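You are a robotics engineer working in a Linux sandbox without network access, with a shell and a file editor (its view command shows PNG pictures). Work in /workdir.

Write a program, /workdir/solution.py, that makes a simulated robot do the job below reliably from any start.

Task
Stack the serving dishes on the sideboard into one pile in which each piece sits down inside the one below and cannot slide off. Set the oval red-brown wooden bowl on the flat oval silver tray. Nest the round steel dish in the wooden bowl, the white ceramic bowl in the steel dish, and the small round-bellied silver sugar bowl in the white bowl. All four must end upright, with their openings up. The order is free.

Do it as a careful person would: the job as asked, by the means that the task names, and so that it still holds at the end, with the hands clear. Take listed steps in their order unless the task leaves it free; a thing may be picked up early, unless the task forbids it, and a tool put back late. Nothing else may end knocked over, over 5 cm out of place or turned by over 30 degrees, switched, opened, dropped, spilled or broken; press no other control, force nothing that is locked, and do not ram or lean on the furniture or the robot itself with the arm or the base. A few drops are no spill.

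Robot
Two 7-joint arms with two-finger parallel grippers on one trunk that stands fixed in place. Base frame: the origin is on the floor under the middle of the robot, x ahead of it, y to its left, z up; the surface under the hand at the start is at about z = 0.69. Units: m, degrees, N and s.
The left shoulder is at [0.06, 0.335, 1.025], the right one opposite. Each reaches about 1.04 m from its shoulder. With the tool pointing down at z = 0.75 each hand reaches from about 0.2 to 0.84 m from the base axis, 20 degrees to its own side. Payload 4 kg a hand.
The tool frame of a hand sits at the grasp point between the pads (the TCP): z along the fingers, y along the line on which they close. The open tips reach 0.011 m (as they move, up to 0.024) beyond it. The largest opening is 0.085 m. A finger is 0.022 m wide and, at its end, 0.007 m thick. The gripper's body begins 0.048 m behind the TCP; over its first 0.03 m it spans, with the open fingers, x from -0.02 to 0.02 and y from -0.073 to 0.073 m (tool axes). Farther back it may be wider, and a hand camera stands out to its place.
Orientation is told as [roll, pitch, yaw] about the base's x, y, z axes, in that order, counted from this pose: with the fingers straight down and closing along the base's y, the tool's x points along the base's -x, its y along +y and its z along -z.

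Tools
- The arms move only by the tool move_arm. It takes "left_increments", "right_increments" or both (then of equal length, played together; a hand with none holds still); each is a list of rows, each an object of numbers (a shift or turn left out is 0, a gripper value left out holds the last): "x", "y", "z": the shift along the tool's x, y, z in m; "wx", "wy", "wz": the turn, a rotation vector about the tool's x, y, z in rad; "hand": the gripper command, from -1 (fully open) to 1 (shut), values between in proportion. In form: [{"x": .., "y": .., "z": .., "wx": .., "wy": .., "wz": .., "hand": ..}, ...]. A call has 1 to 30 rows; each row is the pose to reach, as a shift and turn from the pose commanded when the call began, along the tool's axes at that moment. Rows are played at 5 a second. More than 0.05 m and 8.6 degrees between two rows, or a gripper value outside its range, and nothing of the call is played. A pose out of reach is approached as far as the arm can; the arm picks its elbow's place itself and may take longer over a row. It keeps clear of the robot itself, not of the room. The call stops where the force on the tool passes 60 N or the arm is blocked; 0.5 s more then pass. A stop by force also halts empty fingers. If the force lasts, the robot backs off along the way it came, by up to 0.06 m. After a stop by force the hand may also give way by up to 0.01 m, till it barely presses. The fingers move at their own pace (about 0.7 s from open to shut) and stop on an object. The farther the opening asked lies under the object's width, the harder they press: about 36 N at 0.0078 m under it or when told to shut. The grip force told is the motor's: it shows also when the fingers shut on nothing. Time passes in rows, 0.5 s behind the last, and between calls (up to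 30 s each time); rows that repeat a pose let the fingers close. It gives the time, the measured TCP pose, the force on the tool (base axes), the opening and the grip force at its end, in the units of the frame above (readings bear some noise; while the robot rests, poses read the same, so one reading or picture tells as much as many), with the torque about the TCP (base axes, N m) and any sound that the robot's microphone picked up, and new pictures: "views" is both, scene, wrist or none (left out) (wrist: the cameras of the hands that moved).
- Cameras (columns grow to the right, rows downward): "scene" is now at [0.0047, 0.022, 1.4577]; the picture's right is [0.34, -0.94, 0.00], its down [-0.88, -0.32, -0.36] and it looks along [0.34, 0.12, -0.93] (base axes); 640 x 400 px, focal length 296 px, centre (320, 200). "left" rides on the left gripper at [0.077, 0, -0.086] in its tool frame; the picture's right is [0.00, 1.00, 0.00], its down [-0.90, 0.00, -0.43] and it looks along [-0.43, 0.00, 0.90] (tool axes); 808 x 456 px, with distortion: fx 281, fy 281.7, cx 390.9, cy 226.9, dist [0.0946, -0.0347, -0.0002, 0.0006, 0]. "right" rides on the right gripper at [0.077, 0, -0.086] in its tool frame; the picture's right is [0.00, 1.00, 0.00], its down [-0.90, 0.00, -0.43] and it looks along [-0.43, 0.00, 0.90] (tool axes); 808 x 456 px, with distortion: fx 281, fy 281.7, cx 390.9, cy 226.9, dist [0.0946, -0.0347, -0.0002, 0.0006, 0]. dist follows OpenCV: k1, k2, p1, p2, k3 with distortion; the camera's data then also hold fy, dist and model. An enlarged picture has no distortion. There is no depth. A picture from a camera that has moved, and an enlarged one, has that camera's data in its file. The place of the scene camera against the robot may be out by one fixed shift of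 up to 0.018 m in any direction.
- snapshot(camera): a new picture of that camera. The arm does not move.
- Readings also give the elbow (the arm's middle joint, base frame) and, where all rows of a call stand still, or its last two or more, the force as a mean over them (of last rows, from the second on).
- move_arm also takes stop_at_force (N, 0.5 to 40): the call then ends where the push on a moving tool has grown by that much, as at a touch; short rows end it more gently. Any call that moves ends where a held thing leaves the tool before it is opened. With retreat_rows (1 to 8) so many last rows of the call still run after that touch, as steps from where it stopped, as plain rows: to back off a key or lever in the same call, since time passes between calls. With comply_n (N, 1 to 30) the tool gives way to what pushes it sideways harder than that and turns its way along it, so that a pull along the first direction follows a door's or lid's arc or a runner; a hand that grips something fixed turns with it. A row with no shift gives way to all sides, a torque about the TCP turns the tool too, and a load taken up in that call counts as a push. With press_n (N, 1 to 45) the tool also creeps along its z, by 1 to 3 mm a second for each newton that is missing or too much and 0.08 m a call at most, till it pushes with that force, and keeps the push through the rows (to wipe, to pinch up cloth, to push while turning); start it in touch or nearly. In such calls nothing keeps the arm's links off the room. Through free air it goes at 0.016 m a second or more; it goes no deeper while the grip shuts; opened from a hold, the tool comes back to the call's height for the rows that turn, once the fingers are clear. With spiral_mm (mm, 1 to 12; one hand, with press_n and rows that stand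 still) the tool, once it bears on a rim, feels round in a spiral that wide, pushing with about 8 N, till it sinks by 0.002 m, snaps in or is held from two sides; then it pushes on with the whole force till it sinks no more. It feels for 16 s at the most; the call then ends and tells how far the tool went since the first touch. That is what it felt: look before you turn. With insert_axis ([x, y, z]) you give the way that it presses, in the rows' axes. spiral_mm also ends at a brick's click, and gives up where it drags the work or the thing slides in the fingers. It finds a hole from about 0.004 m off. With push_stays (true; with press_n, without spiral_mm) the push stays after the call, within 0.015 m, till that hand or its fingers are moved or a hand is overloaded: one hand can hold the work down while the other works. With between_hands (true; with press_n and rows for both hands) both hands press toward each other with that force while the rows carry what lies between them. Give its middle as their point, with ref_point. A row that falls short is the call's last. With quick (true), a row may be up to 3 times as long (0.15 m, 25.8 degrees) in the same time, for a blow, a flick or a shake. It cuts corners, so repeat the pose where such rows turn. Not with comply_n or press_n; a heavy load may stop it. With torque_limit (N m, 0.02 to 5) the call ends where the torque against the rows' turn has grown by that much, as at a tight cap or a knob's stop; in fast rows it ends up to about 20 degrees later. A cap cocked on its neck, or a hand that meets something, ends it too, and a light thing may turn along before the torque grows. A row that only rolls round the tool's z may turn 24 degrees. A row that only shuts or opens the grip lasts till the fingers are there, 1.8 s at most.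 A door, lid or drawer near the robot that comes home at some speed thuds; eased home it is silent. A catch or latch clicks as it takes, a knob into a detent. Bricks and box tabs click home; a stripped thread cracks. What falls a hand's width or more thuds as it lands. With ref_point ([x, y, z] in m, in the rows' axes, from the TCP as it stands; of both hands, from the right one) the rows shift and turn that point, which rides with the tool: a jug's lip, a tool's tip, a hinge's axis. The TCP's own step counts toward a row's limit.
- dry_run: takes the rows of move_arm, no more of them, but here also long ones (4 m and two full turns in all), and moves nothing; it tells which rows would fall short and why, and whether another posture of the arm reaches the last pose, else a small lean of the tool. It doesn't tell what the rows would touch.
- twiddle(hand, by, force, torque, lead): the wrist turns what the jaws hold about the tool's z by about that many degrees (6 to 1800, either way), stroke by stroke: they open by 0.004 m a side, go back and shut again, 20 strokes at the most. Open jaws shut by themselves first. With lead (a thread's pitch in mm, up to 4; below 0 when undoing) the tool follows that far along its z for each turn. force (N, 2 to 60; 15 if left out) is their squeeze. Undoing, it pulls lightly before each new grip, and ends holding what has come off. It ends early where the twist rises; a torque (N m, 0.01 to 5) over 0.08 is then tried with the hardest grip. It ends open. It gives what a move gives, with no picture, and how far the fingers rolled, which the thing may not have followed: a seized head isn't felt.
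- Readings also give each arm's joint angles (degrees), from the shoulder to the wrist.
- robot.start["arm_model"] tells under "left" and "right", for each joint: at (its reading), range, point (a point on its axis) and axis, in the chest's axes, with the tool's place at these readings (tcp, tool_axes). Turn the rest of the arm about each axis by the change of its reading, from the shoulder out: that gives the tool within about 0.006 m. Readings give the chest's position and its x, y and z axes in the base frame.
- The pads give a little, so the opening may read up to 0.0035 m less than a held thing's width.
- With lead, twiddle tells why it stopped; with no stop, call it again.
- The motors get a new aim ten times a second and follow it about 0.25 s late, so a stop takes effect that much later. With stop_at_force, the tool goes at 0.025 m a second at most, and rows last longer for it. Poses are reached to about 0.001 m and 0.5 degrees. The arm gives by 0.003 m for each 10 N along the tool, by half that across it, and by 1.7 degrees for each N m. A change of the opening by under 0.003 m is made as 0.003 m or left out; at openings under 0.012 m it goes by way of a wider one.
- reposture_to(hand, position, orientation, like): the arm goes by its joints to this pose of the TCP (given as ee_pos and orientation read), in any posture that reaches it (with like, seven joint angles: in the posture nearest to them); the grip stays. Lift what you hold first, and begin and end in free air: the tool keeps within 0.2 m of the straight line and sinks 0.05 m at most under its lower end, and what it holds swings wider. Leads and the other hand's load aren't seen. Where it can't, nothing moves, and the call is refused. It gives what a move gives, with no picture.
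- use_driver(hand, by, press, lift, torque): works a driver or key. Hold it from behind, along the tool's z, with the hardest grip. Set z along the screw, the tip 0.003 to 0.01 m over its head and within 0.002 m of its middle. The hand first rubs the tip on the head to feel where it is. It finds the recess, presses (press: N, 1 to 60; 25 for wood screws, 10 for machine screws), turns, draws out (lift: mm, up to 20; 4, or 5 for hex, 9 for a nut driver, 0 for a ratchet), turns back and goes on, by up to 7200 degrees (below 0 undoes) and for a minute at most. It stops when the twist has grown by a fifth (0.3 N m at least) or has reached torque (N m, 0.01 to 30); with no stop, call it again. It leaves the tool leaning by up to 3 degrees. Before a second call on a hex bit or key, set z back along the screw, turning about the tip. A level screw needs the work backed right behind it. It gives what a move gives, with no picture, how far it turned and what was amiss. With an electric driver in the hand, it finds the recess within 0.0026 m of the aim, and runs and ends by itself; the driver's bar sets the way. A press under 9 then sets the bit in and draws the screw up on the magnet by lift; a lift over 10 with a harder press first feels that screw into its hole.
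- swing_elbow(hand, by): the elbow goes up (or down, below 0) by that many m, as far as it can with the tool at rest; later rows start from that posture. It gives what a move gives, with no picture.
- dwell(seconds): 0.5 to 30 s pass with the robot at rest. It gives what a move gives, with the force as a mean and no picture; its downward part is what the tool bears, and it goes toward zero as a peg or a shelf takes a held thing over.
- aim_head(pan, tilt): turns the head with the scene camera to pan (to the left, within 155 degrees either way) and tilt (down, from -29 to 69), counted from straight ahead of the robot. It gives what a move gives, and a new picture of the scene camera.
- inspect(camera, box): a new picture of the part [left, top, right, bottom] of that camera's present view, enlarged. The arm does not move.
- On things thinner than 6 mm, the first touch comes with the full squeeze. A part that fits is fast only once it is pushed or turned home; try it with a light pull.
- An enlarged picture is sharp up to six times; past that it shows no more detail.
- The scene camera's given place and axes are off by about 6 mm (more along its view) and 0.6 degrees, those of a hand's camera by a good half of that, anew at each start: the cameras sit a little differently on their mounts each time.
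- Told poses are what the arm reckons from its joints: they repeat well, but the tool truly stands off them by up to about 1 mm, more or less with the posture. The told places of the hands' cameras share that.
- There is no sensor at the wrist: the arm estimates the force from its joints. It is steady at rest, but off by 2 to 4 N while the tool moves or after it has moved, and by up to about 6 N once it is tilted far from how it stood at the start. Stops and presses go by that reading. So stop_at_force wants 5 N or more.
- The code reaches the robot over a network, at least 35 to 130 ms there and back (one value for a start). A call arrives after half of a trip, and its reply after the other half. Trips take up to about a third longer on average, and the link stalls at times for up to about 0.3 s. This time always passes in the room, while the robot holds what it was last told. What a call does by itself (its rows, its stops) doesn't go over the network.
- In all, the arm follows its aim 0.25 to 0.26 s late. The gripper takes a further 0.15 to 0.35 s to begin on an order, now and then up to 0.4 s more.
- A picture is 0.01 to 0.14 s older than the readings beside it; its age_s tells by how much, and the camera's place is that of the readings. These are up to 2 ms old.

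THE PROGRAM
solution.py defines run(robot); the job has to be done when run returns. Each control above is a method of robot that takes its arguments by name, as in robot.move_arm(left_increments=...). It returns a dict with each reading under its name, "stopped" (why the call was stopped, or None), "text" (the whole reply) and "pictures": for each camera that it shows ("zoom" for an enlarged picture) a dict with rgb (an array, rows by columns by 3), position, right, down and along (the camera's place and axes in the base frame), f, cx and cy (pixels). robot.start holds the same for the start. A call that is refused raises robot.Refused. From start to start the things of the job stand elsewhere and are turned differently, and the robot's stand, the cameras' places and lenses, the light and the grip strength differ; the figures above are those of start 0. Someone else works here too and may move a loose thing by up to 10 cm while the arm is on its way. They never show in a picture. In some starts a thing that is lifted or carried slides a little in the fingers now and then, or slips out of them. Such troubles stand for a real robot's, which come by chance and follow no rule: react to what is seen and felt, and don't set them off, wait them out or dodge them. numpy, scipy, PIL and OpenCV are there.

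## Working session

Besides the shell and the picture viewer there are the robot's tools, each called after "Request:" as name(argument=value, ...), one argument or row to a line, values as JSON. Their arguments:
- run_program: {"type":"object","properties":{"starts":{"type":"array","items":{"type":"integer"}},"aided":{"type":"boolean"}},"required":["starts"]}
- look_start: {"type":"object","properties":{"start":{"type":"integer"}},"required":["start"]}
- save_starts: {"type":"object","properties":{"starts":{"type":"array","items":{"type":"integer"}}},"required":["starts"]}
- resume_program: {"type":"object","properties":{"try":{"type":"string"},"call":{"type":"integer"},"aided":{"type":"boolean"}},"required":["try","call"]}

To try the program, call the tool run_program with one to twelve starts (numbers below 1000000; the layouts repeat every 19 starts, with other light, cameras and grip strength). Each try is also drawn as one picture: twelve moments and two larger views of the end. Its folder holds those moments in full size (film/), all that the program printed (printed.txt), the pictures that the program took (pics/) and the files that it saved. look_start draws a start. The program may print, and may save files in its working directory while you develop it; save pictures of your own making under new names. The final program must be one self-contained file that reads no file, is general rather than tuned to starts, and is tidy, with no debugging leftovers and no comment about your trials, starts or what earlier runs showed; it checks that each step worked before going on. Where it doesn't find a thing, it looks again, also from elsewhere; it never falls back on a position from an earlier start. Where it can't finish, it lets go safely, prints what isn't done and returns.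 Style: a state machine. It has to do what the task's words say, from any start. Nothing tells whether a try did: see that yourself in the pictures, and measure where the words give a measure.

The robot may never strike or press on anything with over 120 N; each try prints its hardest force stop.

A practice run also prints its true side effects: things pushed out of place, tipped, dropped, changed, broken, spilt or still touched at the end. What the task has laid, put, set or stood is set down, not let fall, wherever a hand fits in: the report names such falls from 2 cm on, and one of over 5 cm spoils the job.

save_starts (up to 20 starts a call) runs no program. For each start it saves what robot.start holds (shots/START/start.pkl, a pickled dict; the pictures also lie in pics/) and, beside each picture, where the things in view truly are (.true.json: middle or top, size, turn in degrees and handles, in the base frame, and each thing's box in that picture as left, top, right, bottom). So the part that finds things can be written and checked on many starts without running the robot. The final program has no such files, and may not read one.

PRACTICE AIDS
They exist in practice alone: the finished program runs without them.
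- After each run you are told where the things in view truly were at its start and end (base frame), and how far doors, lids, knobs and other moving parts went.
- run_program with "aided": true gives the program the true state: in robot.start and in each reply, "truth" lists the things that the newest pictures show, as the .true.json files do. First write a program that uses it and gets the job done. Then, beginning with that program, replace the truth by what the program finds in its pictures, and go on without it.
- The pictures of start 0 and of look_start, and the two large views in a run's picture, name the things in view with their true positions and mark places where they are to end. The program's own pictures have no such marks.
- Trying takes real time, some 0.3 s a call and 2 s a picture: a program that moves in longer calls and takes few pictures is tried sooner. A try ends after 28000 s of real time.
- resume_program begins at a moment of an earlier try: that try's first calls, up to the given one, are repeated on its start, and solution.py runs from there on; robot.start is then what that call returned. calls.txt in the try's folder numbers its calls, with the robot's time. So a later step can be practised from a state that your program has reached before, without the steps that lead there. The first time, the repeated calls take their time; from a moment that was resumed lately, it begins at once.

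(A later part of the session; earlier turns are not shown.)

Request:
run_program(
  starts=[19,20,21,22,26,27,28,30,31,32,36,37],
  aided=true,
)

```text
start 19: the program ran to its end; ended at 10 s after 7 calls; force stops 0; side effects: none; picture: runs/005_start19/film.png
truly, at the start (base frame, m): wooden bowl middle [0.444, 0.001, 0.719], turned -98.0 degrees; silver tray middle [0.431, 0.326, 0.695], turned -92.0 degrees; steel parts dish middle [0.375, -0.277, 0.711], turned -81.0 degrees; wooden bowl top [0.444, 0.001, 0.698], turned -98.0 degrees; water bowl middle [0.622, -0.306, 0.719], turned 88.0 degrees; parts dish top [0.375, -0.277, 0.704], turned -81.0 degrees; silver sugar bowl middle [0.415, 0.549, 0.729], turned -150.0 degrees; water bowl top [0.622, -0.306, 0.695], turned 88.0 degrees; sealed napkin carton middle [0.588, 0.235, 0.764], turned -87.0 degrees; napkin stand middle [0.588, 0.24, 0.767], turned -87.0 degrees; pepper shaker middle [0.602, -0.181, 0.734], turned -90.0 degrees; top left small parts cabinet drawer middle [0.609, -0.525, 0.938], slid to 0.0 (shut 0.0, open 0.125); salt shaker middle [0.614, -0.131, 0.734], turned -90.0 degrees; second left small parts cabinet drawer middle [0.609, -0.525, 0.865], slid to 0.0 (shut 0.0, open 0.125); candle lantern middle [0.65, 0.003, 0.792], turned -86.0 degrees; pillar candle middle [0.65, 0.003, 0.751], turned -90.0 degrees
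truly, at the end (base frame, m): wooden bowl middle [0.444, 0.001, 0.719], turned -98.0 degrees; silver tray middle [0.431, 0.326, 0.695], turned -92.0 degrees; steel parts dish middle [0.375, -0.277, 0.711], turned -81.0 degrees; wooden bowl top [0.444, 0.001, 0.698], turned -98.0 degrees; water bowl middle [0.622, -0.306, 0.719], turned 88.0 degrees; parts dish top [0.375, -0.277, 0.704], turned -81.0 degrees; silver sugar bowl middle [0.415, 0.549, 0.729], turned -150.0 degrees; water bowl top [0.622, -0.306, 0.695], turned 88.0 degrees; top left small parts cabinet drawer middle [0.609, -0.525, 0.938], slid to 0.0 (shut 0.0, open 0.125); top second small parts cabinet drawer middle [0.609, -0.622, 0.938], slid to 0.0 (shut 0.0, open 0.125); second left small parts cabinet drawer middle [0.609, -0.525, 0.865], slid to 0.0 (shut 0.0, open 0.125); loudspeaker middle [0.599, 0.514, 0.825], turned -93.0 degrees; second second small parts cabinet drawer middle [0.609, -0.622, 0.865], slid to 0.0 (shut 0.0, open 0.125); speaker volume knob middle [0.505, 0.549, 0.736], turned to 0.0 degrees (shut 0.0, open 270.0); top third small parts cabinet drawer middle [0.609, -0.719, 0.938], slid to 0.0 (shut 0.0, open 0.125); third left small parts cabinet drawer middle [0.609, -0.525, 0.792], slid to 0.0 (shut 0.0, open 0.125)
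truly, parts that move: top left small parts cabinet drawer slides from 0 (shut) to 125 (open) mm: 0 at the start, 0 to 0 on the way, 0 at the end; second left small parts cabinet drawer slides from 0 (shut) to 125 (open) mm: 0 at the start, 0 to 0 on the way, 0 at the end; speaker volume knob turns from 0 (shut) to 270 (open) degrees: 0 at the start, 0 to 0 on the way, 0 at the end; top second small parts cabinet drawer slides from 0 (shut) to 125 (open) mm: 0 at the start, 0 to 0 on the way, 0 at the end; second second small parts cabinet drawer slides from 0 (shut) to 125 (open) mm: 0 at the start, 0 to 0 on the way, 0 at the end; third left small parts cabinet drawer slides from 0 (shut) to 125 (open) mm: 0 at the start, 0 to 0 on the way, 0 at the end; third second small parts cabinet drawer slides from 0 (shut) to 125 (open) mm: 0 at the start, 0 to 0 on the way, 0 at the end; top third small parts cabinet drawer slides from 0 (shut) to 125 (open) mm: 0 at the start, 0 to 0 on the way, 0 at the end
go left [0.49  0.188 1.1  ] -> [0.4896, 0.1875, 1.1] [0.0, -0.1, 0.0] F [-0.5, -1.2, -0.6] M [0.4, -0.22, -0.18] w 0.0852 0.0 [-7.3, 24.0, -41.4, 72.1, 15.7, 89.4, 148.3] None
go right [ 0.477 -0.22   1.1  ] -> [0.4774, -0.2205, 1.1006] [0.1, -0.2, -0.2] F [1.3, 0.1, 0.5] M [-0.22, 0.3, -0.11] w 0.0852 0.1 [-24.2, 27.7, -64.9, 76.0, 24.9, 91.1, 142.5] None
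go left [0.34 0.5  1.1 ] -> [0.3398, 0.5006, 1.0995] [-0.3, -5.3, 15.1] F [0.9, 1.8, -0.6] M [-0.14, 0.11, -0.19] w 0.0852 0.0 [-106.8, 25.1, -103.5, 96.9, 25.3, 84.2, 166.6] None
go right [ 0.34 -0.45  1.1 ] -> [0.3395, -0.4505, 1.1003] [0.1, -5.2, -14.9] F [0.3, 0.9, 1.5] M [-0.16, 0.01, -0.07] w 0.0852 0.1 [-109.9, 20.6, -109.3, 99.9, 20.8, 82.4, 163.4] None
t 10.2 {'silver tray': [np.float64(0.431), np.float64(0.326), np.float64(0.695)], 'wooden bowl': [np.float64(0.444), np.float64(0.001), np.float64(0.719)], 'steel parts dish': [np.float64(0.375), np.float64(-0.277), np.float64(0.711)], 'water bowl': [np.float64(0.622), np.float64(-0.306), np.float64(0.719)], 'silver sugar bowl': [np.float64(0.415), np.float64(0.549), np.float64(0.729)]}

start 20: the program ran to its end; ended at 9 s after 7 calls; force stops 0; side effects: none; picture: runs/005_start20/film.png
truly, at the start (base frame, m): wooden bowl middle [0.394, -0.149, 0.719], turned -98.0 degrees; silver tray middle [0.381, 0.176, 0.695], turned -92.0 degrees; steel parts dish middle [0.384, -0.452, 0.711], turned 4.0 degrees; wooden bowl top [0.394, -0.149, 0.698], turned -98.0 degrees; water bowl middle [0.591, -0.52, 0.719], turned -52.0 degrees; parts dish top [0.384, -0.452, 0.704], turned 4.0 degrees; silver sugar bowl middle [0.313, 0.469, 0.729], turned 76.0 degrees; water bowl top [0.591, -0.52, 0.695], turned -52.0 degrees; top left small parts cabinet drawer middle [0.559, -0.675, 0.938], slid to 0.0 (shut 0.0, open 0.125); second left small parts cabinet drawer middle [0.559, -0.675, 0.865], slid to 0.0 (shut 0.0, open 0.125); top second small parts cabinet drawer middle [0.559, -0.772, 0.938], slid to 0.0 (shut 0.0, open 0.125); third left small parts cabinet drawer middle [0.559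, -0.675, 0.792], slid to 0.0 (shut 0.0, open 0.125); second second small parts cabinet drawer middle [0.559, -0.772, 0.865], slid to 0.0 (shut 0.0, open 0.125); sealed napkin carton middle [0.538, 0.085, 0.764], turned -87.0 degrees; moth sticker middle [0.315, -0.005, 0.691], its own corners [[0.31, 0.041, 0.69], [0.27, -0.017, 0.69], [0.319, -0.051, 0.69], [0.359, 0.006, 0.69]], 100% lying open; bottom left small parts cabinet drawer middle [0.559, -0.675, 0.719], slid to 0.0 (shut 0.0, open 0.125)
truly, at the end (base frame, m): wooden bowl middle [0.394, -0.149, 0.719], turned -98.0 degrees; silver tray middle [0.381, 0.176, 0.695], turned -92.0 degrees; steel parts dish middle [0.384, -0.452, 0.711], turned 4.0 degrees; wooden bowl top [0.394, -0.149, 0.698], turned -98.0 degrees; water bowl middle [0.591, -0.52, 0.719], turned -52.0 degrees; parts dish top [0.384, -0.452, 0.704], turned 4.0 degrees; silver sugar bowl middle [0.313, 0.469, 0.729], turned 76.0 degrees; water bowl top [0.591, -0.52, 0.695], turned -52.0 degrees; top left small parts cabinet drawer middle [0.559, -0.675, 0.938], slid to 0.0 (shut 0.0, open 0.125); loudspeaker middle [0.549, 0.364, 0.825], turned -93.0 degrees; second left small parts cabinet drawer middle [0.559, -0.675, 0.865], slid to 0.0 (shut 0.0, open 0.125); speaker volume knob middle [0.455, 0.399, 0.736], turned to 0.0 degrees (shut 0.0, open 270.0); top second small parts cabinet drawer middle [0.559, -0.772, 0.938], slid to 0.0 (shut 0.0, open 0.125); third left small parts cabinet drawer middle [0.559, -0.675, 0.792], slid to 0.0 (shut 0.0, open 0.125); pepper shaker middle [0.552, -0.331, 0.734], turned -90.0 degrees
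truly, parts that move: top left small parts cabinet drawer slides from 0 (shut) to 125 (open) mm: 0 at the start, 0 to 0 on the way, 0 at the end; second left small parts cabinet drawer slides from 0 (shut) to 125 (open) mm: 0 at the start, 0 to 0 on the way, 0 at the end; top second small parts cabinet drawer slides from 0 (shut) to 125 (open) mm: 0 at the start, 0 to 0 on the way, 0 at the end; third left small parts cabinet drawer slides from 0 (shut) to 125 (open) mm: 0 at the start, 0 to 0 on the way, 0 at the end; second second small parts cabinet drawer slides from 0 (shut) to 125 (open) mm: 0 at the start, 0 to 0 on the way, 0 at the end; bottom left small parts cabinet drawer slides from 0 (shut) to 125 (open) mm: 0 at the start, 0 to 0 on the way, 0 at the end; third second small parts cabinet drawer slides from 0 (shut) to 125 (open) mm: 0 at the start, 0 to 0 on the way, 0 at the end; second third small parts cabinet drawer slides from 0 (shut) to 125 (open) mm: 0 at the start, 0 to 0 on the way, 0 at the end
go left [ 0.356 -0.011  1.1  ] -> [0.356, -0.0107, 1.0999] [-0.1, -0.1, 0.0] F [0.6, 0.9, -1.1] M [-0.03, 0.03, 0.05] w 0.085 0.1 [48.8, 19.0, 0.0, 73.5, 0.0, 87.5, 131.2] None
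go right [ 0.495 -0.542  1.1  ] -> [0.4952, -0.542, 1.1] [0.0, -0.1, -0.1] F [1.3, -0.2, 0.4] M [0.03, 0.26, 0.19] w 0.085 0.0 [-1.0, 26.8, 44.1, 67.6, -18.4, 92.3, -139.0] None
go left [0.34 0.5  1.1 ] -> [0.3407, 0.4999, 1.0997] [0.0, -4.8, 15.0] F [1.1, -0.4, -0.4] M [0.1, 0.01, 0.1] w 0.085 0.0 [59.9, -18.0, 72.5, 99.5, 17.5, 81.5, 175.6] None
go right [ 0.34 -0.45  1.1 ] -> [0.3395, -0.4504, 1.1001] [-0.1, -4.9, -14.9] F [0.6, -1.9, -1.1] M [0.35, 0.11, 0.16] w 0.085 0.1 [10.2, -6.4, 30.4, 102.0, 2.9, 78.7, -175.2] None
t 9.3 {'silver tray': [np.float64(0.381), np.float64(0.176), np.float64(0.695)], 'wooden bowl': [np.float64(0.394), np.float64(-0.149), np.float64(0.719)], 'steel parts dish': [np.float64(0.384), np.float64(-0.452), np.float64(0.711)], 'water bowl': [np.float64(0.591), np.float64(-0.52), np.float64(0.719)], 'silver sugar bowl': [np.float64(0.313), np.float64(0.469), np.float64(0.729)]}

start 21: the program ran to its end; ended at 10 s after 7 calls; force stops 0; side effects: none; picture: runs/005_start21/film.png
truly, at the start (base frame, m): wooden bowl middle [0.334, -0.183, 0.719], turned -88.0 degrees; silver tray middle [0.364, 0.237, 0.695], turned -85.0 degrees; steel parts dish middle [0.358, -0.51, 0.711], turned -58.0 degrees; wooden bowl top [0.334, -0.183, 0.698], turned -88.0 degrees; water bowl middle [0.606, -0.483, 0.719], turned -140.0 degrees; parts dish top [0.358, -0.51, 0.704], turned -58.0 degrees; silver sugar bowl middle [0.365, 0.482, 0.729], turned 11.0 degrees; water bowl top [0.606, -0.483, 0.695], turned -140.0 degrees; top left small parts cabinet drawer middle [0.559, -0.675, 0.938], slid to 0.0 (shut 0.0, open 0.125); second left small parts cabinet drawer middle [0.559, -0.675, 0.865], slid to 0.0 (shut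 0.0, open 0.125); third left small parts cabinet drawer middle [0.559, -0.675, 0.792], slid to 0.0 (shut 0.0, open 0.125); top second small parts cabinet drawer middle [0.559, -0.772, 0.938], slid to 0.0 (shut 0.0, open 0.125); second second small parts cabinet drawer middle [0.559, -0.772, 0.865], slid to 0.0 (shut 0.0, open 0.125); bottom left small parts cabinet drawer middle [0.559, -0.675, 0.719], slid to 0.0 (shut 0.0, open 0.125); third second small parts cabinet drawer middle [0.559, -0.772, 0.792], slid to 0.0 (shut 0.0, open 0.125); sealed napkin carton middle [0.538, 0.085, 0.764], turned -87.0 degrees
truly, at the end (base frame, m): wooden bowl middle [0.334, -0.183, 0.719], turned -88.0 degrees; silver tray middle [0.364, 0.237, 0.695], turned -85.0 degrees; steel parts dish middle [0.358, -0.51, 0.711], turned -58.0 degrees; wooden bowl top [0.334, -0.183, 0.698], turned -88.0 degrees; water bowl middle [0.606, -0.483, 0.719], turned -140.0 degrees; parts dish top [0.358, -0.51, 0.704], turned -58.0 degrees; silver sugar bowl middle [0.365, 0.482, 0.729], turned 11.0 degrees; water bowl top [0.606, -0.483, 0.695], turned -140.0 degrees; top left small parts cabinet drawer middle [0.559, -0.675, 0.938], slid to 0.0 (shut 0.0, open 0.125); loudspeaker middle [0.549, 0.364, 0.825], turned -93.0 degrees; second left small parts cabinet drawer middle [0.559, -0.675, 0.865], slid to 0.0 (shut 0.0, open 0.125); speaker volume knob middle [0.455, 0.399, 0.736], turned to 0.0 degrees (shut 0.0, open 270.0); top second small parts cabinet drawer middle [0.559, -0.772, 0.938], slid to 0.0 (shut 0.0, open 0.125); third left small parts cabinet drawer middle [0.559, -0.675, 0.792], slid to 0.0 (shut 0.0, open 0.125); pepper shaker middle [0.552, -0.331, 0.734], turned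 -90.0 degrees
truly, parts that move: top left small parts cabinet drawer slides from 0 (shut) to 125 (open) mm: 0 at the start, 0 to 0 on the way, 0 at the end; second left small parts cabinet drawer slides from 0 (shut) to 125 (open) mm: 0 at the start, 0 to 0 on the way, 0 at the end; third left small parts cabinet drawer slides from 0 (shut) to 125 (open) mm: 0 at the start, 0 to 0 on the way, 0 at the end; top second small parts cabinet drawer slides from 0 (shut) to 125 (open) mm: 0 at the start, 0 to 0 on the way, 0 at the end; second second small parts cabinet drawer slides from 0 (shut) to 125 (open) mm: 0 at the start, 0 to 0 on the way, 0 at the end; bottom left small parts cabinet drawer slides from 0 (shut) to 125 (open) mm: 0 at the start, 0 to 0 on the way, 0 at the end; third second small parts cabinet drawer slides from 0 (shut) to 125 (open) mm: 0 at the start, 0 to 0 on the way, 0 at the end; second third small parts cabinet drawer slides from 0 (shut) to 125 (open) mm: 0 at the start, 0 to 0 on the way, 0 at the end
go left [ 0.354 -0.043  1.1  ] -> [0.3533, -0.0432, 1.1] [0.0, 0.0, 0.0] F [-1.6, 1.0, 0.9] M [-0.16, -0.28, -0.06] w 0.0852 0.0 [52.9, 22.3, 2.0, 68.5, -0.8, 89.2, 128.9] None
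go right [ 0.504 -0.55   1.1  ] -> [0.5034, -0.5504, 1.1008] [-0.1, -0.1, 0.0] F [0.6, -0.6, 0.3] M [-0.06, -0.07, -0.06] w 0.0852 0.1 [-4.2, 27.9, 40.6, 64.8, -17.8, 93.0, -139.6] None
go left [0.34 0.5  1.1 ] -> [0.3402, 0.5003, 1.1002] [-0.2, -4.9, 15.1] F [-2.7, -0.7, 1.0] M [0.07, -0.3, 0.08] w 0.0852 0.1 [60.6, -19.0, 72.1, 99.5, 18.4, 81.9, 174.4] None
go right [ 0.34 -0.45  1.1 ] -> [0.3402, -0.4493, 1.1006] [-0.2, -5.3, -15.0] F [1.0, 0.8, -0.3] M [-0.16, 0.03, 0.03] w 0.0852 0.1 [11.3, -6.8, 30.9, 102.2, 3.4, 78.4, -175.9] None
t 9.7 {'silver tray': [np.float64(0.364), np.float64(0.237), np.float64(0.695)], 'wooden bowl': [np.float64(0.334), np.float64(-0.183), np.float64(0.719)], 'steel parts dish': [np.float64(0.358), np.float64(-0.51), np.float64(0.711)], 'water bowl': [np.float64(0.606), np.float64(-0.483), np.float64(0.719)], 'silver sugar bowl': [np.float64(0.365), np.float64(0.482), np.float64(0.729)]}

start 22: the program ran to its end; ended at 10 s after 7 calls; force stops 0; side effects: none; picture: runs/005_start22/film.png
truly, at the start (base frame, m): wooden bowl middle [0.394, -0.199, 0.719], turned -98.0 degrees; silver tray middle [0.381, 0.126, 0.695], turned -92.0 degrees; steel parts dish middle [0.342, -0.552, 0.711], turned -145.0 degrees; wooden bowl top [0.394, -0.199, 0.698], turned -98.0 degrees; water bowl middle [0.561, -0.587, 0.719], turned 104.0 degrees; parts dish top [0.342, -0.552, 0.704], turned -145.0 degrees; silver sugar bowl middle [0.36, 0.429, 0.729], turned 35.0 degrees; water bowl top [0.561, -0.587, 0.695], turned 104.0 degrees; top left small parts cabinet drawer middle [0.559, -0.725, 0.938], slid to 0.0 (shut 0.0, open 0.125); second left small parts cabinet drawer middle [0.559, -0.725, 0.865], slid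 to 0.0 (shut 0.0, open 0.125); top second small parts cabinet drawer middle [0.559, -0.822, 0.938], slid to 0.0 (shut 0.0, open 0.125); third left small parts cabinet drawer middle [0.559, -0.725, 0.792], slid to 0.0 (shut 0.0, open 0.125); second second small parts cabinet drawer middle [0.559, -0.822, 0.865], slid to 0.0 (shut 0.0, open 0.125); sealed napkin carton middle [0.537, 0.035, 0.764], turned -87.0 degrees; moth sticker middle [0.315, -0.055, 0.691], its own corners [[0.31, -0.009, 0.69], [0.27, -0.067, 0.69], [0.319, -0.101, 0.69], [0.359, -0.044, 0.69]], 100% lying open; napkin stand middle [0.538, 0.04, 0.767], turned -87.0 degrees
truly, at the end (base frame, m): wooden bowl middle [0.394, -0.199, 0.719], turned -98.0 degrees; silver tray middle [0.381, 0.126, 0.695], turned -92.0 degrees; steel parts dish middle [0.342, -0.552, 0.711], turned -145.0 degrees; wooden bowl top [0.394, -0.199, 0.698], turned -98.0 degrees; water bowl middle [0.561, -0.587, 0.719], turned 104.0 degrees; parts dish top [0.342, -0.552, 0.704], turned -145.0 degrees; silver sugar bowl middle [0.36, 0.429, 0.729], turned 35.0 degrees; water bowl top [0.561, -0.587, 0.695], turned 104.0 degrees; top left small parts cabinet drawer middle [0.559, -0.725, 0.938], slid to 0.0 (shut 0.0, open 0.125); loudspeaker middle [0.549, 0.314, 0.825], turned -93.0 degrees; speaker volume knob middle [0.455, 0.349, 0.736], turned to 0.0 degrees (shut 0.0, open 270.0); second left small parts cabinet drawer middle [0.559, -0.725, 0.865], slid to 0.0 (shut 0.0, open 0.125); pepper shaker middle [0.552, -0.381, 0.734], turned -90.0 degrees; salt shaker middle [0.564, -0.331, 0.734], turned -90.0 degrees
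truly, parts that move: top left small parts cabinet drawer slides from 0 (shut) to 125 (open) mm: 0 at the start, 0 to 0 on the way, 0 at the end; second left small parts cabinet drawer slides from 0 (shut) to 125 (open) mm: 0 at the start, 0 to 0 on the way, 0 at the end; top second small parts cabinet drawer slides from 0 (shut) to 125 (open) mm: 0 at the start, 0 to 0 on the way, 0 at the end; third left small parts cabinet drawer slides from 0 (shut) to 125 (open) mm: 0 at the start, 0 to 0 on the way, 0 at the end; second second small parts cabinet drawer slides from 0 (shut) to 125 (open) mm: 0 at the start, 0 to 0 on the way, 0 at the end; third second small parts cabinet drawer slides from 0 (shut) to 125 (open) mm: 0 at the start, 0 to 0 on the way, 0 at the end; bottom left small parts cabinet drawer slides from 0 (shut) to 125 (open) mm: 0 at the start, 0 to 0 on the way, 0 at the end; top third small parts cabinet drawer slides from 0 (shut) to 125 (open) mm: 0 at the start, 0 to 0 on the way, 0 at the end
go left [ 0.356 -0.023  1.1  ] -> [0.3553, -0.0224, 1.101] [-0.1, -0.2, -0.1] F [-0.7, 0.7, 0.1] M [-0.1, -0.04, -0.05] w 0.085 0.0 [46.7, 20.3, -5.0, 71.6, 1.8, 88.0, 128.7] None
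go right [ 0.459 -0.594  1.1  ] -> [0.4583, -0.5937, 1.1006] [0.0, -0.1, 0.0] F [0.1, 0.5, -0.7] M [0.11, 0.07, -0.03] w 0.085 0.0 [-14.7, 24.0, 31.7, 68.7, -12.4, 90.5, -136.0] None
go left [0.34 0.5  1.1 ] -> [0.3398, 0.5003, 1.0989] [-0.4, -4.9, 15.1] F [-0.2, 0.7, 0.7] M [-0.04, -0.06, -0.2] w 0.085 0.1 [59.6, -18.4, 72.2, 99.7, 17.5, 81.4, 175.4] None
go right [ 0.34 -0.45  1.1 ] -> [0.3395, -0.4497, 1.0992] [-0.2, -5.1, -15.2] F [1.8, -1.6, 0.7] M [0.24, 0.44, 0.06] w 0.085 0.0 [4.7, -6.2, 25.5, 102.2, 2.4, 78.2, -174.9] None
t 9.5 {'silver tray': [np.float64(0.381), np.float64(0.126), np.float64(0.695)], 'wooden bowl': [np.float64(0.394), np.float64(-0.199), np.float64(0.719)], 'steel parts dish': [np.float64(0.342), np.float64(-0.552), np.float64(0.711)], 'water bowl': [np.float64(0.561), np.float64(-0.587), np.float64(0.719)], 'silver sugar bowl': [np.float64(0.36), np.float64(0.429), np.float64(0.729)]}

start 26: the program ran to its end; ended at 9 s after 7 calls; force stops 0; side effects: none; picture: runs/005_start26/film.png
truly, at the start (base frame, m): wooden bowl middle [0.314, -0.202, 0.719], turned 66.0 degrees; silver tray middle [0.331, 0.176, 0.695], turned -92.0 degrees; steel parts dish middle [0.32, -0.543, 0.711], turned 34.0 degrees; wooden bowl top [0.314, -0.202, 0.698], turned 66.0 degrees; water bowl middle [0.561, -0.543, 0.719], turned 78.0 degrees; parts dish top [0.32, -0.543, 0.704], turned 34.0 degrees; silver sugar bowl middle [0.349, 0.534, 0.729], turned -77.0 degrees; water bowl top [0.561, -0.543, 0.695], turned 78.0 degrees; top left small parts cabinet drawer middle [0.509, -0.675, 0.938], slid to 0.0 (shut 0.0, open 0.125); second left small parts cabinet drawer middle [0.509, -0.675, 0.865], slid to 0.0 (shut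 0.0, open 0.125); top second small parts cabinet drawer middle [0.509, -0.772, 0.938], slid to 0.0 (shut 0.0, open 0.125); third left small parts cabinet drawer middle [0.509, -0.675, 0.792], slid to 0.0 (shut 0.0, open 0.125); second second small parts cabinet drawer middle [0.509, -0.772, 0.865], slid to 0.0 (shut 0.0, open 0.125); candle lantern middle [0.55, -0.147, 0.792], turned -86.0 degrees; pillar candle middle [0.55, -0.147, 0.751], turned -90.0 degrees; sealed napkin carton middle [0.488, 0.085, 0.764], turned -87.0 degrees
truly, at the end (base frame, m): wooden bowl middle [0.314, -0.202, 0.719], turned 66.0 degrees; silver tray middle [0.331, 0.176, 0.695], turned -92.0 degrees; steel parts dish middle [0.32, -0.543, 0.711], turned 34.0 degrees; wooden bowl top [0.314, -0.202, 0.698], turned 66.0 degrees; water bowl middle [0.561, -0.543, 0.719], turned 78.0 degrees; parts dish top [0.32, -0.543, 0.704], turned 34.0 degrees; silver sugar bowl middle [0.349, 0.534, 0.729], turned -77.0 degrees; water bowl top [0.561, -0.543, 0.695], turned 78.0 degrees; top left small parts cabinet drawer middle [0.509, -0.675, 0.938], slid to 0.0 (shut 0.0, open 0.125); loudspeaker middle [0.499, 0.364, 0.825], turned -93.0 degrees; second left small parts cabinet drawer middle [0.509, -0.675, 0.865], slid to 0.0 (shut 0.0, open 0.125); speaker volume knob middle [0.405, 0.399, 0.736], turned to 0.0 degrees (shut 0.0, open 270.0); top second small parts cabinet drawer middle [0.509, -0.772, 0.938], slid to 0.0 (shut 0.0, open 0.125); third left small parts cabinet drawer middle [0.509, -0.675, 0.792], slid to 0.0 (shut 0.0, open 0.125); pepper shaker middle [0.502, -0.331, 0.734], turned -90.0 degrees; second second small parts cabinet drawer middle [0.509, -0.772, 0.865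], slid to 0.0 (shut 0.0, open 0.125)
truly, parts that move: top left small parts cabinet drawer slides from 0 (shut) to 125 (open) mm: 0 at the start, 0 to 0 on the way, 0 at the end; second left small parts cabinet drawer slides from 0 (shut) to 125 (open) mm: 0 at the start, 0 to 0 on the way, 0 at the end; top second small parts cabinet drawer slides from 0 (shut) to 125 (open) mm: 0 at the start, 0 to 0 on the way, 0 at the end; third left small parts cabinet drawer slides from 0 (shut) to 125 (open) mm: 0 at the start, 0 to 0 on the way, 0 at the end; second second small parts cabinet drawer slides from 0 (shut) to 125 (open) mm: 0 at the start, 0 to 0 on the way, 0 at the end; top third small parts cabinet drawer slides from 0 (shut) to 125 (open) mm: 0 at the start, 0 to 0 on the way, 0 at the end; third second small parts cabinet drawer slides from 0 (shut) to 125 (open) mm: 0 at the start, 0 to 0 on the way, 0 at the end; speaker volume knob turns from 0 (shut) to 270 (open) degrees: 0 at the start, 0 to 0 on the way, 0 at the end
go left [ 0.434 -0.075  1.1  ] -> [0.4337, -0.0745, 1.1] [-0.1, -0.1, 0.0] F [0.4, -0.9, 0.6] M [0.05, 0.2, -0.12] w 0.0853 0.0 [48.5, 34.4, 3.2, 48.7, -1.8, 96.8, 134.0] None
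go right [ 0.43  -0.532  1.1  ] -> [0.4304, -0.5313, 1.1001] [0.0, -0.1, 0.1] F [-0.2, -0.5, -0.9] M [0.11, -0.01, -0.09] w 0.0853 0.1 [0.0, 16.4, 40.1, 80.3, -10.6, 86.9, -140.5] None
go left [0.34 0.5  1.1 ] -> [0.3404, 0.5001, 1.1] [-0.3, -5.1, 14.8] F [-0.3, -1.7, 0.1] M [0.22, -0.08, -0.1] w 0.0853 0.1 [60.9, -19.8, 71.6, 99.7, 19.0, 81.9, 173.9] None
go right [ 0.34 -0.45  1.1 ] -> [0.3395, -0.4496, 1.1007] [0.0, -5.3, -14.9] F [-1.1, 0.3, 1.8] M [0.02, -0.19, 0.01] w 0.0853 0.1 [14.0, -7.2, 33.4, 102.3, 3.7, 78.4, -176.2] None
t 9.2 {'silver tray': [np.float64(0.331), np.float64(0.176), np.float64(0.695)], 'wooden bowl': [np.float64(0.314), np.float64(-0.202), np.float64(0.719)], 'steel parts dish': [np.float64(0.32), np.float64(-0.543), np.float64(0.711)], 'water bowl': [np.float64(0.561), np.float64(-0.543), np.float64(0.719)], 'silver sugar bowl': [np.float64(0.349), np.float64(0.534), np.float64(0.729)]}

start 27: the program ran to its end; ended at 11 s after 7 calls; force stops 0; side effects: none; picture: runs/005_start27/film.png
truly, at the start (base frame, m): wooden bowl middle [0.358, -0.24, 0.719], turned 112.0 degrees; silver tray middle [0.381, 0.176, 0.695], turned -92.0 degrees; steel parts dish middle [0.35, -0.629, 0.711], turned -87.0 degrees; wooden bowl top [0.358, -0.24, 0.698], turned 112.0 degrees; water bowl middle [0.553, -0.533, 0.719], turned -180.0 degrees; parts dish top [0.35, -0.629, 0.704], turned -87.0 degrees; silver sugar bowl middle [0.383, 0.457, 0.729], turned -77.0 degrees; water bowl top [0.553, -0.533, 0.695], turned -180.0 degrees; top left small parts cabinet drawer middle [0.559, -0.675, 0.938], slid to 0.0 (shut 0.0, open 0.125); second left small parts cabinet drawer middle [0.559, -0.675, 0.865], slid to 0.0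 (shut 0.0, open 0.125); top second small parts cabinet drawer middle [0.559, -0.772, 0.938], slid to 0.0 (shut 0.0, open 0.125); candle lantern middle [0.6, -0.147, 0.792], turned -86.0 degrees; pillar candle middle [0.6, -0.147, 0.751], turned -90.0 degrees; third left small parts cabinet drawer middle [0.559, -0.675, 0.792], slid to 0.0 (shut 0.0, open 0.125); second second small parts cabinet drawer middle [0.559, -0.772, 0.865], slid to 0.0 (shut 0.0, open 0.125); sealed napkin carton middle [0.538, 0.085, 0.764], turned -87.0 degrees
truly, at the end (base frame, m): wooden bowl middle [0.358, -0.24, 0.719], turned 112.0 degrees; silver tray middle [0.381, 0.176, 0.695], turned -92.0 degrees; steel parts dish middle [0.35, -0.629, 0.711], turned -87.0 degrees; wooden bowl top [0.358, -0.24, 0.698], turned 112.0 degrees; water bowl middle [0.553, -0.533, 0.719], turned -180.0 degrees; parts dish top [0.35, -0.629, 0.704], turned -87.0 degrees; silver sugar bowl middle [0.383, 0.457, 0.729], turned -77.0 degrees; water bowl top [0.553, -0.533, 0.695], turned -180.0 degrees; top left small parts cabinet drawer middle [0.559, -0.675, 0.938], slid to 0.0 (shut 0.0, open 0.125); loudspeaker middle [0.549, 0.364, 0.825], turned -93.0 degrees; second left small parts cabinet drawer middle [0.559, -0.675, 0.865], slid to 0.0 (shut 0.0, open 0.125); speaker volume knob middle [0.455, 0.399, 0.736], turned to 0.0 degrees (shut 0.0, open 270.0); top second small parts cabinet drawer middle [0.559, -0.772, 0.938], slid to 0.0 (shut 0.0, open 0.125); third left small parts cabinet drawer middle [0.559, -0.675, 0.792], slid to 0.0 (shut 0.0, open 0.125); pepper shaker middle [0.552, -0.331, 0.734], turned -90.0 degrees
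truly, parts that move: top left small parts cabinet drawer slides from 0 (shut) to 125 (open) mm: 0 at the start, 0 to 0 on the way, 0 at the end; second left small parts cabinet drawer slides from 0 (shut) to 125 (open) mm: 0 at the start, 0 to 0 on the way, 0 at the end; top second small parts cabinet drawer slides from 0 (shut) to 125 (open) mm: 0 at the start, 0 to 0 on the way, 0 at the end; third left small parts cabinet drawer slides from 0 (shut) to 125 (open) mm: 0 at the start, 0 to 0 on the way, 0 at the end; second second small parts cabinet drawer slides from 0 (shut) to 125 (open) mm: 0 at the start, 0 to 0 on the way, 0 at the end; third second small parts cabinet drawer slides from 0 (shut) to 125 (open) mm: 0 at the start, 0 to 0 on the way, 0 at the end; bottom left small parts cabinet drawer slides from 0 (shut) to 125 (open) mm: 0 at the start, 0 to 0 on the way, 0 at the end; top third small parts cabinet drawer slides from 0 (shut) to 125 (open) mm: 0 at the start, 0 to 0 on the way, 0 at the end
go left [ 0.518 -0.081  1.1  ] -> [0.5173, -0.0806, 1.101] [-0.1, -0.1, 0.0] F [0.2, -0.6, 0.7] M [0.07, -0.01, -0.12] w 0.0853 0.1 [41.3, 49.6, -2.5, 19.5, 2.0, 110.7, 137.8] None
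go right [ 0.493 -0.55   1.1  ] -> [0.4936, -0.5499, 1.1003] [-0.1, -0.1, 0.0] F [0.4, 0.1, -1.0] M [0.04, 0.18, 0.04] w 0.0853 0.1 [-1.1, 27.4, 46.1, 67.2, -19.5, 92.7, -137.3] None
go left [0.34 0.5  1.1 ] -> [0.3405, 0.4993, 1.1012] [-0.1, -4.8, 14.9] F [-0.2, -2.1, -0.4] M [0.18, -0.13, -0.07] w 0.0853 0.1 [60.4, -18.8, 71.9, 99.4, 18.2, 82.0, 174.6] None
go right [ 0.34 -0.45  1.1 ] -> [0.3394, -0.4503, 1.1] [0.1, -5.2, -15.0] F [1.8, 1.6, 1.1] M [-0.36, 0.37, 0.13] w 0.0853 0.1 [9.7, -6.7, 30.0, 102.2, 2.9, 78.4, -175.1] None
t 11.0 {'silver tray': [np.float64(0.381), np.float64(0.176), np.float64(0.695)], 'wooden bowl': [np.float64(0.358), np.float64(-0.24), np.float64(0.719)], 'steel parts dish': [np.float64(0.35), np.float64(-0.629), np.float64(0.711)], 'water bowl': [np.float64(0.553), np.float64(-0.533), np.float64(0.719)], 'silver sugar bowl': [np.float64(0.383), np.float64(0.457), np.float64(0.729)]}

start 28: the program ran to its end; ended at 9 s after 7 calls; force stops 0; side effects: none; picture: runs/005_start28/film.png
truly, at the start (base frame, m): wooden bowl middle [0.285, -0.095, 0.719], turned 87.0 degrees; silver tray middle [0.331, 0.226, 0.695], turned -92.0 degrees; steel parts dish middle [0.349, -0.398, 0.711], turned -83.0 degrees; wooden bowl top [0.285, -0.095, 0.698], turned 87.0 degrees; water bowl middle [0.544, -0.436, 0.719], turned -178.0 degrees; parts dish top [0.349, -0.398, 0.704], turned -83.0 degrees; silver sugar bowl middle [0.347, 0.59, 0.729], turned 4.0 degrees; water bowl top [0.544, -0.436, 0.695], turned -178.0 degrees; top left small parts cabinet drawer middle [0.509, -0.625, 0.938], slid to 0.0 (shut 0.0, open 0.125); sealed napkin carton middle [0.488, 0.135, 0.764], turned -87.0 degrees; second left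 small parts cabinet drawer middle [0.509, -0.625, 0.865], slid to 0.0 (shut 0.0, open 0.125); napkin stand middle [0.488, 0.14, 0.767], turned -87.0 degrees; candle lantern middle [0.55, -0.097, 0.792], turned -86.0 degrees; pillar candle middle [0.55, -0.097, 0.751], turned -90.0 degrees; moth sticker middle [0.265, 0.045, 0.691], its own corners [[0.26, 0.091, 0.69], [0.22, 0.033, 0.69], [0.269, -0.001, 0.69], [0.309, 0.056, 0.69]], 100% lying open; third left small parts cabinet drawer middle [0.509, -0.625, 0.792], slid to 0.0 (shut 0.0, open 0.125)
truly, at the end (base frame, m): wooden bowl middle [0.285, -0.095, 0.719], turned 87.0 degrees; silver tray middle [0.331, 0.226, 0.695], turned -92.0 degrees; steel parts dish middle [0.349, -0.398, 0.711], turned -83.0 degrees; wooden bowl top [0.285, -0.095, 0.698], turned 87.0 degrees; water bowl middle [0.544, -0.436, 0.719], turned -178.0 degrees; parts dish top [0.349, -0.398, 0.704], turned -83.0 degrees; silver sugar bowl middle [0.347, 0.59, 0.729], turned 4.0 degrees; water bowl top [0.544, -0.436, 0.695], turned -178.0 degrees; top left small parts cabinet drawer middle [0.509, -0.625, 0.938], slid to 0.0 (shut 0.0, open 0.125); loudspeaker middle [0.499, 0.414, 0.825], turned -93.0 degrees; second left small parts cabinet drawer middle [0.509, -0.625, 0.865], slid to 0.0 (shut 0.0, open 0.125); top second small parts cabinet drawer middle [0.509, -0.722, 0.938], slid to 0.0 (shut 0.0, open 0.125); speaker volume knob middle [0.405, 0.449, 0.736], turned to 0.0 degrees (shut 0.0, open 270.0); third left small parts cabinet drawer middle [0.509, -0.625, 0.792], slid to 0.0 (shut 0.0, open 0.125); second second small parts cabinet drawer middle [0.509, -0.722, 0.865], slid to 0.0 (shut 0.0, open 0.125); top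 third small parts cabinet drawer middle [0.509, -0.819, 0.938], slid to 0.0 (shut 0.0, open 0.125)
truly, parts that move: top left small parts cabinet drawer slides from 0 (shut) to 125 (open) mm: 0 at the start, 0 to 0 on the way, 0 at the end; second left small parts cabinet drawer slides from 0 (shut) to 125 (open) mm: 0 at the start, 0 to 0 on the way, 0 at the end; third left small parts cabinet drawer slides from 0 (shut) to 125 (open) mm: 0 at the start, 0 to 0 on the way, 0 at the end; bottom left small parts cabinet drawer slides from 0 (shut) to 125 (open) mm: 0 at the start, 0 to 0 on the way, 0 at the end; speaker volume knob turns from 0 (shut) to 270 (open) degrees: 0 at the start, 0 to 0 on the way, 0 at the end; top second small parts cabinet drawer slides from 0 (shut) to 125 (open) mm: 0 at the start, 0 to 0 on the way, 0 at the end; second second small parts cabinet drawer slides from 0 (shut) to 125 (open) mm: 0 at the start, 0 to 0 on the way, 0 at the end; top third small parts cabinet drawer slides from 0 (shut) to 125 (open) mm: 0 at the start, 0 to 0 on the way, 0 at the end
go left [0.355 0.028 1.1  ] -> [0.3546, 0.0286, 1.1004] [-0.2, 0.0, 0.1] F [0.3, -1.2, -1.0] M [0.06, -0.06, -0.02] w 0.0853 0.2 [46.1, 14.7, 0.9, 79.3, -0.3, 85.9, 134.8] None
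go right [ 0.515 -0.402  1.1  ] -> [0.5146, -0.4024, 1.1005] [0.0, -0.1, 0.0] F [-1.2, 0.5, -2.4] M [-0.04, -0.24, -0.15] w 0.0853 0.1 [25.2, 26.1, 57.7, 73.0, -21.9, 92.1, -151.3] None
go left [0.34 0.5  1.1 ] -> [0.341, 0.4997, 1.1007] [-0.1, -4.9, 15.0] F [1.0, -1.3, -1.2] M [0.08, -0.01, 0.04] w 0.0853 0.1 [59.7, -18.1, 72.1, 99.5, 17.5, 81.5, 175.5] None
go right [ 0.34 -0.45  1.1 ] -> [0.34, -0.4497, 1.0999] [0.0, -4.9, -14.8] F [1.1, 1.0, -2.2] M [0.06, 0.01, -0.07] w 0.0853 0.0 [11.2, -6.5, 31.2, 102.1, 3.0, 78.6, -175.3] None
t 9.0 {'silver tray': [np.float64(0.331), np.float64(0.226), np.float64(0.695)], 'wooden bowl': [np.float64(0.285), np.float64(-0.095), np.float64(0.719)], 'steel parts dish': [np.float64(0.349), np.float64(-0.398), np.float64(0.711)], 'water bowl': [np.float64(0.544), np.float64(-0.436), np.float64(0.719)], 'silver sugar bowl': [np.float64(0.347), np.float64(0.59), np.float64(0.729)]}

start 30: the program ran to its end; ended at 8 s after 7 calls; force stops 0; side effects: none; picture: runs/005_start30/film.png
truly, at the start (base frame, m): wooden bowl middle [0.371, -0.197, 0.719], turned 0.0 degrees; silver tray middle [0.326, 0.238, 0.695], turned -89.0 degrees; steel parts dish middle [0.317, -0.465, 0.711], turned -89.0 degrees; wooden bowl top [0.371, -0.197, 0.698], turned 0.0 degrees; water bowl middle [0.596, -0.544, 0.719], turned 50.0 degrees; parts dish top [0.317, -0.465, 0.704], turned -89.0 degrees; silver sugar bowl middle [0.32, 0.446, 0.729], turned 174.0 degrees; water bowl top [0.596, -0.544, 0.695], turned 50.0 degrees; top left small parts cabinet drawer middle [0.559, -0.675, 0.938], slid to 0.0 (shut 0.0, open 0.125); second left small parts cabinet drawer middle [0.559, -0.675, 0.865], slid to 0.0 (shut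 0.0, open 0.125); sealed napkin carton middle [0.538, 0.085, 0.764], turned -87.0 degrees; top second small parts cabinet drawer middle [0.559, -0.772, 0.938], slid to 0.0 (shut 0.0, open 0.125); moth sticker middle [0.315, -0.005, 0.691], its own corners [[0.31, 0.041, 0.69], [0.27, -0.017, 0.69], [0.319, -0.051, 0.69], [0.359, 0.006, 0.69]], 100% lying open; napkin stand middle [0.538, 0.09, 0.767], turned -87.0 degrees; third left small parts cabinet drawer middle [0.559, -0.675, 0.792], slid to 0.0 (shut 0.0, open 0.125); second second small parts cabinet drawer middle [0.559, -0.772, 0.865], slid to 0.0 (shut 0.0, open 0.125)
truly, at the end (base frame, m): wooden bowl middle [0.371, -0.197, 0.719], turned 0.0 degrees; silver tray middle [0.326, 0.238, 0.695], turned -89.0 degrees; steel parts dish middle [0.317, -0.465, 0.711], turned -89.0 degrees; wooden bowl top [0.371, -0.197, 0.698], turned 0.0 degrees; water bowl middle [0.596, -0.544, 0.719], turned 50.0 degrees; parts dish top [0.317, -0.465, 0.704], turned -89.0 degrees; silver sugar bowl middle [0.32, 0.446, 0.729], turned 174.0 degrees; water bowl top [0.596, -0.544, 0.695], turned 50.0 degrees; top left small parts cabinet drawer middle [0.559, -0.675, 0.938], slid to 0.0 (shut 0.0, open 0.125); loudspeaker middle [0.549, 0.364, 0.825], turned -93.0 degrees; second left small parts cabinet drawer middle [0.559, -0.675, 0.865], slid to 0.0 (shut 0.0, open 0.125); speaker volume knob middle [0.455, 0.399, 0.736], turned to 0.0 degrees (shut 0.0, open 270.0); top second small parts cabinet drawer middle [0.559, -0.772, 0.938], slid to 0.0 (shut 0.0, open 0.125); third left small parts cabinet drawer middle [0.559, -0.675, 0.792], slid to 0.0 (shut 0.0, open 0.125); pepper shaker middle [0.552, -0.331,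 0.734], turned -90.0 degrees
truly, parts that move: top left small parts cabinet drawer slides from 0 (shut) to 125 (open) mm: 0 at the start, 0 to 0 on the way, 0 at the end; second left small parts cabinet drawer slides from 0 (shut) to 125 (open) mm: 0 at the start, 0 to 0 on the way, 0 at the end; top second small parts cabinet drawer slides from 0 (shut) to 125 (open) mm: 0 at the start, 0 to 0 on the way, 0 at the end; third left small parts cabinet drawer slides from 0 (shut) to 125 (open) mm: 0 at the start, 0 to 0 on the way, 0 at the end; second second small parts cabinet drawer slides from 0 (shut) to 125 (open) mm: 0 at the start, 0 to 0 on the way, 0 at the end; top third small parts cabinet drawer slides from 0 (shut) to 125 (open) mm: 0 at the start, 0 to 0 on the way, 0 at the end; third second small parts cabinet drawer slides from 0 (shut) to 125 (open) mm: 0 at the start, 0 to 0 on the way, 0 at the end; speaker volume knob turns from 0 (shut) to 270 (open) degrees: 0 at the start, 0 to 0 on the way, 0 at the end
go left [ 0.357 -0.006  1.1  ] -> [0.3568, -0.0062, 1.1] [-0.1, -0.1, -0.1] F [0.2, 0.1, -0.9] M [0.0, 0.42, -0.08] w 0.0852 0.0 [52.9, 18.4, 6.6, 74.4, -2.1, 87.2, 133.6] None
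go right [ 0.433 -0.517  1.1  ] -> [0.433, -0.5165, 1.0998] [0.0, -0.2, 0.0] F [0.2, -0.9, -0.3] M [0.15, 0.02, -0.03] w 0.0852 0.1 [-0.3, 15.3, 36.1, 81.2, -9.0, 86.3, -144.0] None
go left [0.34 0.5  1.1 ] -> [0.3403, 0.4996, 1.0996] [-0.2, -5.0, 14.8] F [-0.8, 1.6, 0.8] M [-0.26, 0.0, -0.02] w 0.0852 0.0 [59.4, -18.3, 71.8, 99.8, 17.6, 81.3, 175.6] None
go right [ 0.34 -0.45  1.1 ] -> [0.34, -0.4497, 1.0995] [0.1, -5.0, -14.9] F [0.1, -0.1, -0.2] M [0.0, 0.07, -0.14] w 0.0852 0.1 [7.1, -6.2, 27.8, 102.0, 2.3, 78.5, -174.5] None
t 8.0 {'silver tray': [np.float64(0.326), np.float64(0.238), np.float64(0.695)], 'wooden bowl': [np.float64(0.371), np.float64(-0.197), np.float64(0.719)], 'steel parts dish': [np.float64(0.317), np.float64(-0.465), np.float64(0.711)], 'water bowl': [np.float64(0.596), np.float64(-0.544), np.float64(0.719)], 'silver sugar bowl': [np.float64(0.32), np.float64(0.446), np.float64(0.729)]}

start 31: the program ran to its end; ended at 8 s after 7 calls; force stops 0; side effects: none; picture: runs/005_start31/film.png
truly, at the start (base frame, m): wooden bowl middle [0.355, -0.168, 0.719], turned 68.0 degrees; silver tray middle [0.322, 0.167, 0.696], turned 85.0 degrees; steel parts dish middle [0.361, -0.528, 0.711], turned -3.0 degrees; wooden bowl top [0.355, -0.168, 0.698], turned 68.0 degrees; water bowl middle [0.607, -0.462, 0.719], turned -79.0 degrees; parts dish top [0.361, -0.528, 0.704], turned -3.0 degrees; silver sugar bowl middle [0.339, 0.494, 0.729], turned -67.0 degrees; water bowl top [0.607, -0.462, 0.695], turned -79.0 degrees; top left small parts cabinet drawer middle [0.559, -0.625, 0.938], slid to 0.0 (shut 0.0, open 0.125); second left small parts cabinet drawer middle [0.559, -0.625, 0.865], slid to 0.0 (shut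 0.0, open 0.125); top second small parts cabinet drawer middle [0.559, -0.722, 0.938], slid to 0.0 (shut 0.0, open 0.125); second second small parts cabinet drawer middle [0.559, -0.722, 0.865], slid to 0.0 (shut 0.0, open 0.125); third left small parts cabinet drawer middle [0.559, -0.625, 0.792], slid to 0.0 (shut 0.0, open 0.125); sealed napkin carton middle [0.538, 0.135, 0.764], turned -87.0 degrees; moth sticker middle [0.315, 0.045, 0.69], its own corners [[0.31, 0.091, 0.69], [0.27, 0.033, 0.69], [0.319, -0.001, 0.69], [0.359, 0.056, 0.69]], 100% lying open; candle lantern middle [0.6, -0.097, 0.792], turned -86.0 degrees
truly, at the end (base frame, m): wooden bowl middle [0.355, -0.168, 0.719], turned 68.0 degrees; silver tray middle [0.322, 0.167, 0.696], turned 85.0 degrees; steel parts dish middle [0.361, -0.528, 0.711], turned -3.0 degrees; wooden bowl top [0.355, -0.168, 0.698], turned 68.0 degrees; water bowl middle [0.607, -0.462, 0.719], turned -79.0 degrees; parts dish top [0.361, -0.528, 0.704], turned -3.0 degrees; silver sugar bowl middle [0.339, 0.494, 0.729], turned -67.0 degrees; water bowl top [0.607, -0.462, 0.695], turned -79.0 degrees; top left small parts cabinet drawer middle [0.559, -0.625, 0.938], slid to 0.0 (shut 0.0, open 0.125); loudspeaker middle [0.549, 0.414, 0.825], turned -93.0 degrees; second left small parts cabinet drawer middle [0.559, -0.625, 0.865], slid to 0.0 (shut 0.0, open 0.125); speaker volume knob middle [0.455, 0.449, 0.736], turned to 0.0 degrees (shut 0.0, open 270.0); top second small parts cabinet drawer middle [0.559, -0.722, 0.938], slid to 0.0 (shut 0.0, open 0.125); third left small parts cabinet drawer middle [0.559, -0.625, 0.792], slid to 0.0 (shut 0.0, open 0.125); second second small parts cabinet drawer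 middle [0.559, -0.722, 0.865], slid to 0.0 (shut 0.0, open 0.125)
truly, parts that move: top left small parts cabinet drawer slides from 0 (shut) to 125 (open) mm: 0 at the start, 0 to 0 on the way, 0 at the end; second left small parts cabinet drawer slides from 0 (shut) to 125 (open) mm: 0 at the start, 0 to 0 on the way, 0 at the end; top second small parts cabinet drawer slides from 0 (shut) to 125 (open) mm: 0 at the start, 0 to 0 on the way, 0 at the end; second second small parts cabinet drawer slides from 0 (shut) to 125 (open) mm: 0 at the start, 0 to 0 on the way, 0 at the end; third left small parts cabinet drawer slides from 0 (shut) to 125 (open) mm: 0 at the start, 0 to 0 on the way, 0 at the end; top third small parts cabinet drawer slides from 0 (shut) to 125 (open) mm: 0 at the start, 0 to 0 on the way, 0 at the end; third second small parts cabinet drawer slides from 0 (shut) to 125 (open) mm: 0 at the start, 0 to 0 on the way, 0 at the end; bottom left small parts cabinet drawer slides from 0 (shut) to 125 (open) mm: 0 at the start, 0 to 0 on the way, 0 at the end
go left [ 0.356 -0.019  1.1  ] -> [0.3559, -0.0189, 1.1001] [0.0, -0.1, 0.0] F [0.1, -0.4, -2.6] M [0.23, -0.18, -0.21] w 0.0851 0.2 [50.8, 19.8, 1.8, 72.2, -0.6, 87.9, 131.0] None
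go right [ 0.355 -0.505  1.1  ] -> [0.3552, -0.5046, 1.1] [-0.1, -0.2, 0.0] F [0.4, 0.3, 0.0] M [-0.09, 0.09, -0.01] w 0.0851 0.0 [-2.1, 3.6, 31.2, 93.2, -2.0, 83.4, -146.5] None
go left [0.34 0.5  1.1 ] -> [0.3397, 0.4992, 1.1002] [-0.5, -4.9, 15.0] F [1.0, -0.7, -0.7] M [0.27, -0.09, -0.14] w 0.0851 0.0 [59.8, -18.7, 71.8, 99.6, 17.8, 81.7, 175.0] None
go right [ 0.34 -0.45  1.1 ] -> [0.3394, -0.4495, 1.1005] [0.0, -5.1, -14.8] F [0.6, -0.6, 0.0] M [0.05, 0.12, 0.06] w 0.0851 0.1 [3.1, -6.1, 24.3, 102.0, 2.0, 78.5, -174.0] None
t 7.9 {'silver tray': [np.float64(0.322), np.float64(0.167), np.float64(0.696)], 'wooden bowl': [np.float64(0.355), np.float64(-0.168), np.float64(0.719)], 'steel parts dish': [np.float64(0.361), np.float64(-0.528), np.float64(0.711)], 'water bowl': [np.float64(0.607), np.float64(-0.462), np.float64(0.719)], 'silver sugar bowl': [np.float64(0.339), np.float64(0.494), np.float64(0.729)]}

start 32: the program ran to its end; ended at 10 s after 7 calls; force stops 0; side effects: none; picture: runs/005_start32/film.png
truly, at the start (base frame, m): wooden bowl middle [0.394, -0.199, 0.719], turned -98.0 degrees; silver tray middle [0.381, 0.126, 0.695], turned -92.0 degrees; steel parts dish middle [0.37, -0.47, 0.711], turned -90.0 degrees; wooden bowl top [0.394, -0.199, 0.698], turned -98.0 degrees; water bowl middle [0.544, -0.536, 0.719], turned -86.0 degrees; parts dish top [0.37, -0.47, 0.704], turned -90.0 degrees; silver sugar bowl middle [0.382, 0.464, 0.729], turned 177.0 degrees; water bowl top [0.544, -0.536, 0.695], turned -86.0 degrees; top left small parts cabinet drawer middle [0.559, -0.725, 0.938], slid to 0.0 (shut 0.0, open 0.125); second left small parts cabinet drawer middle [0.559, -0.725, 0.865], slid to 0.0 (shut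 0.0, open 0.125); top second small parts cabinet drawer middle [0.559, -0.822, 0.938], slid to 0.0 (shut 0.0, open 0.125); sealed napkin carton middle [0.537, 0.035, 0.764], turned -87.0 degrees; third left small parts cabinet drawer middle [0.559, -0.725, 0.792], slid to 0.0 (shut 0.0, open 0.125); moth sticker middle [0.315, -0.055, 0.691], its own corners [[0.31, -0.009, 0.69], [0.27, -0.067, 0.69], [0.319, -0.101, 0.69], [0.359, -0.044, 0.69]], 100% lying open; second second small parts cabinet drawer middle [0.559, -0.822, 0.865], slid to 0.0 (shut 0.0, open 0.125); napkin stand middle [0.538, 0.04, 0.767], turned -87.0 degrees
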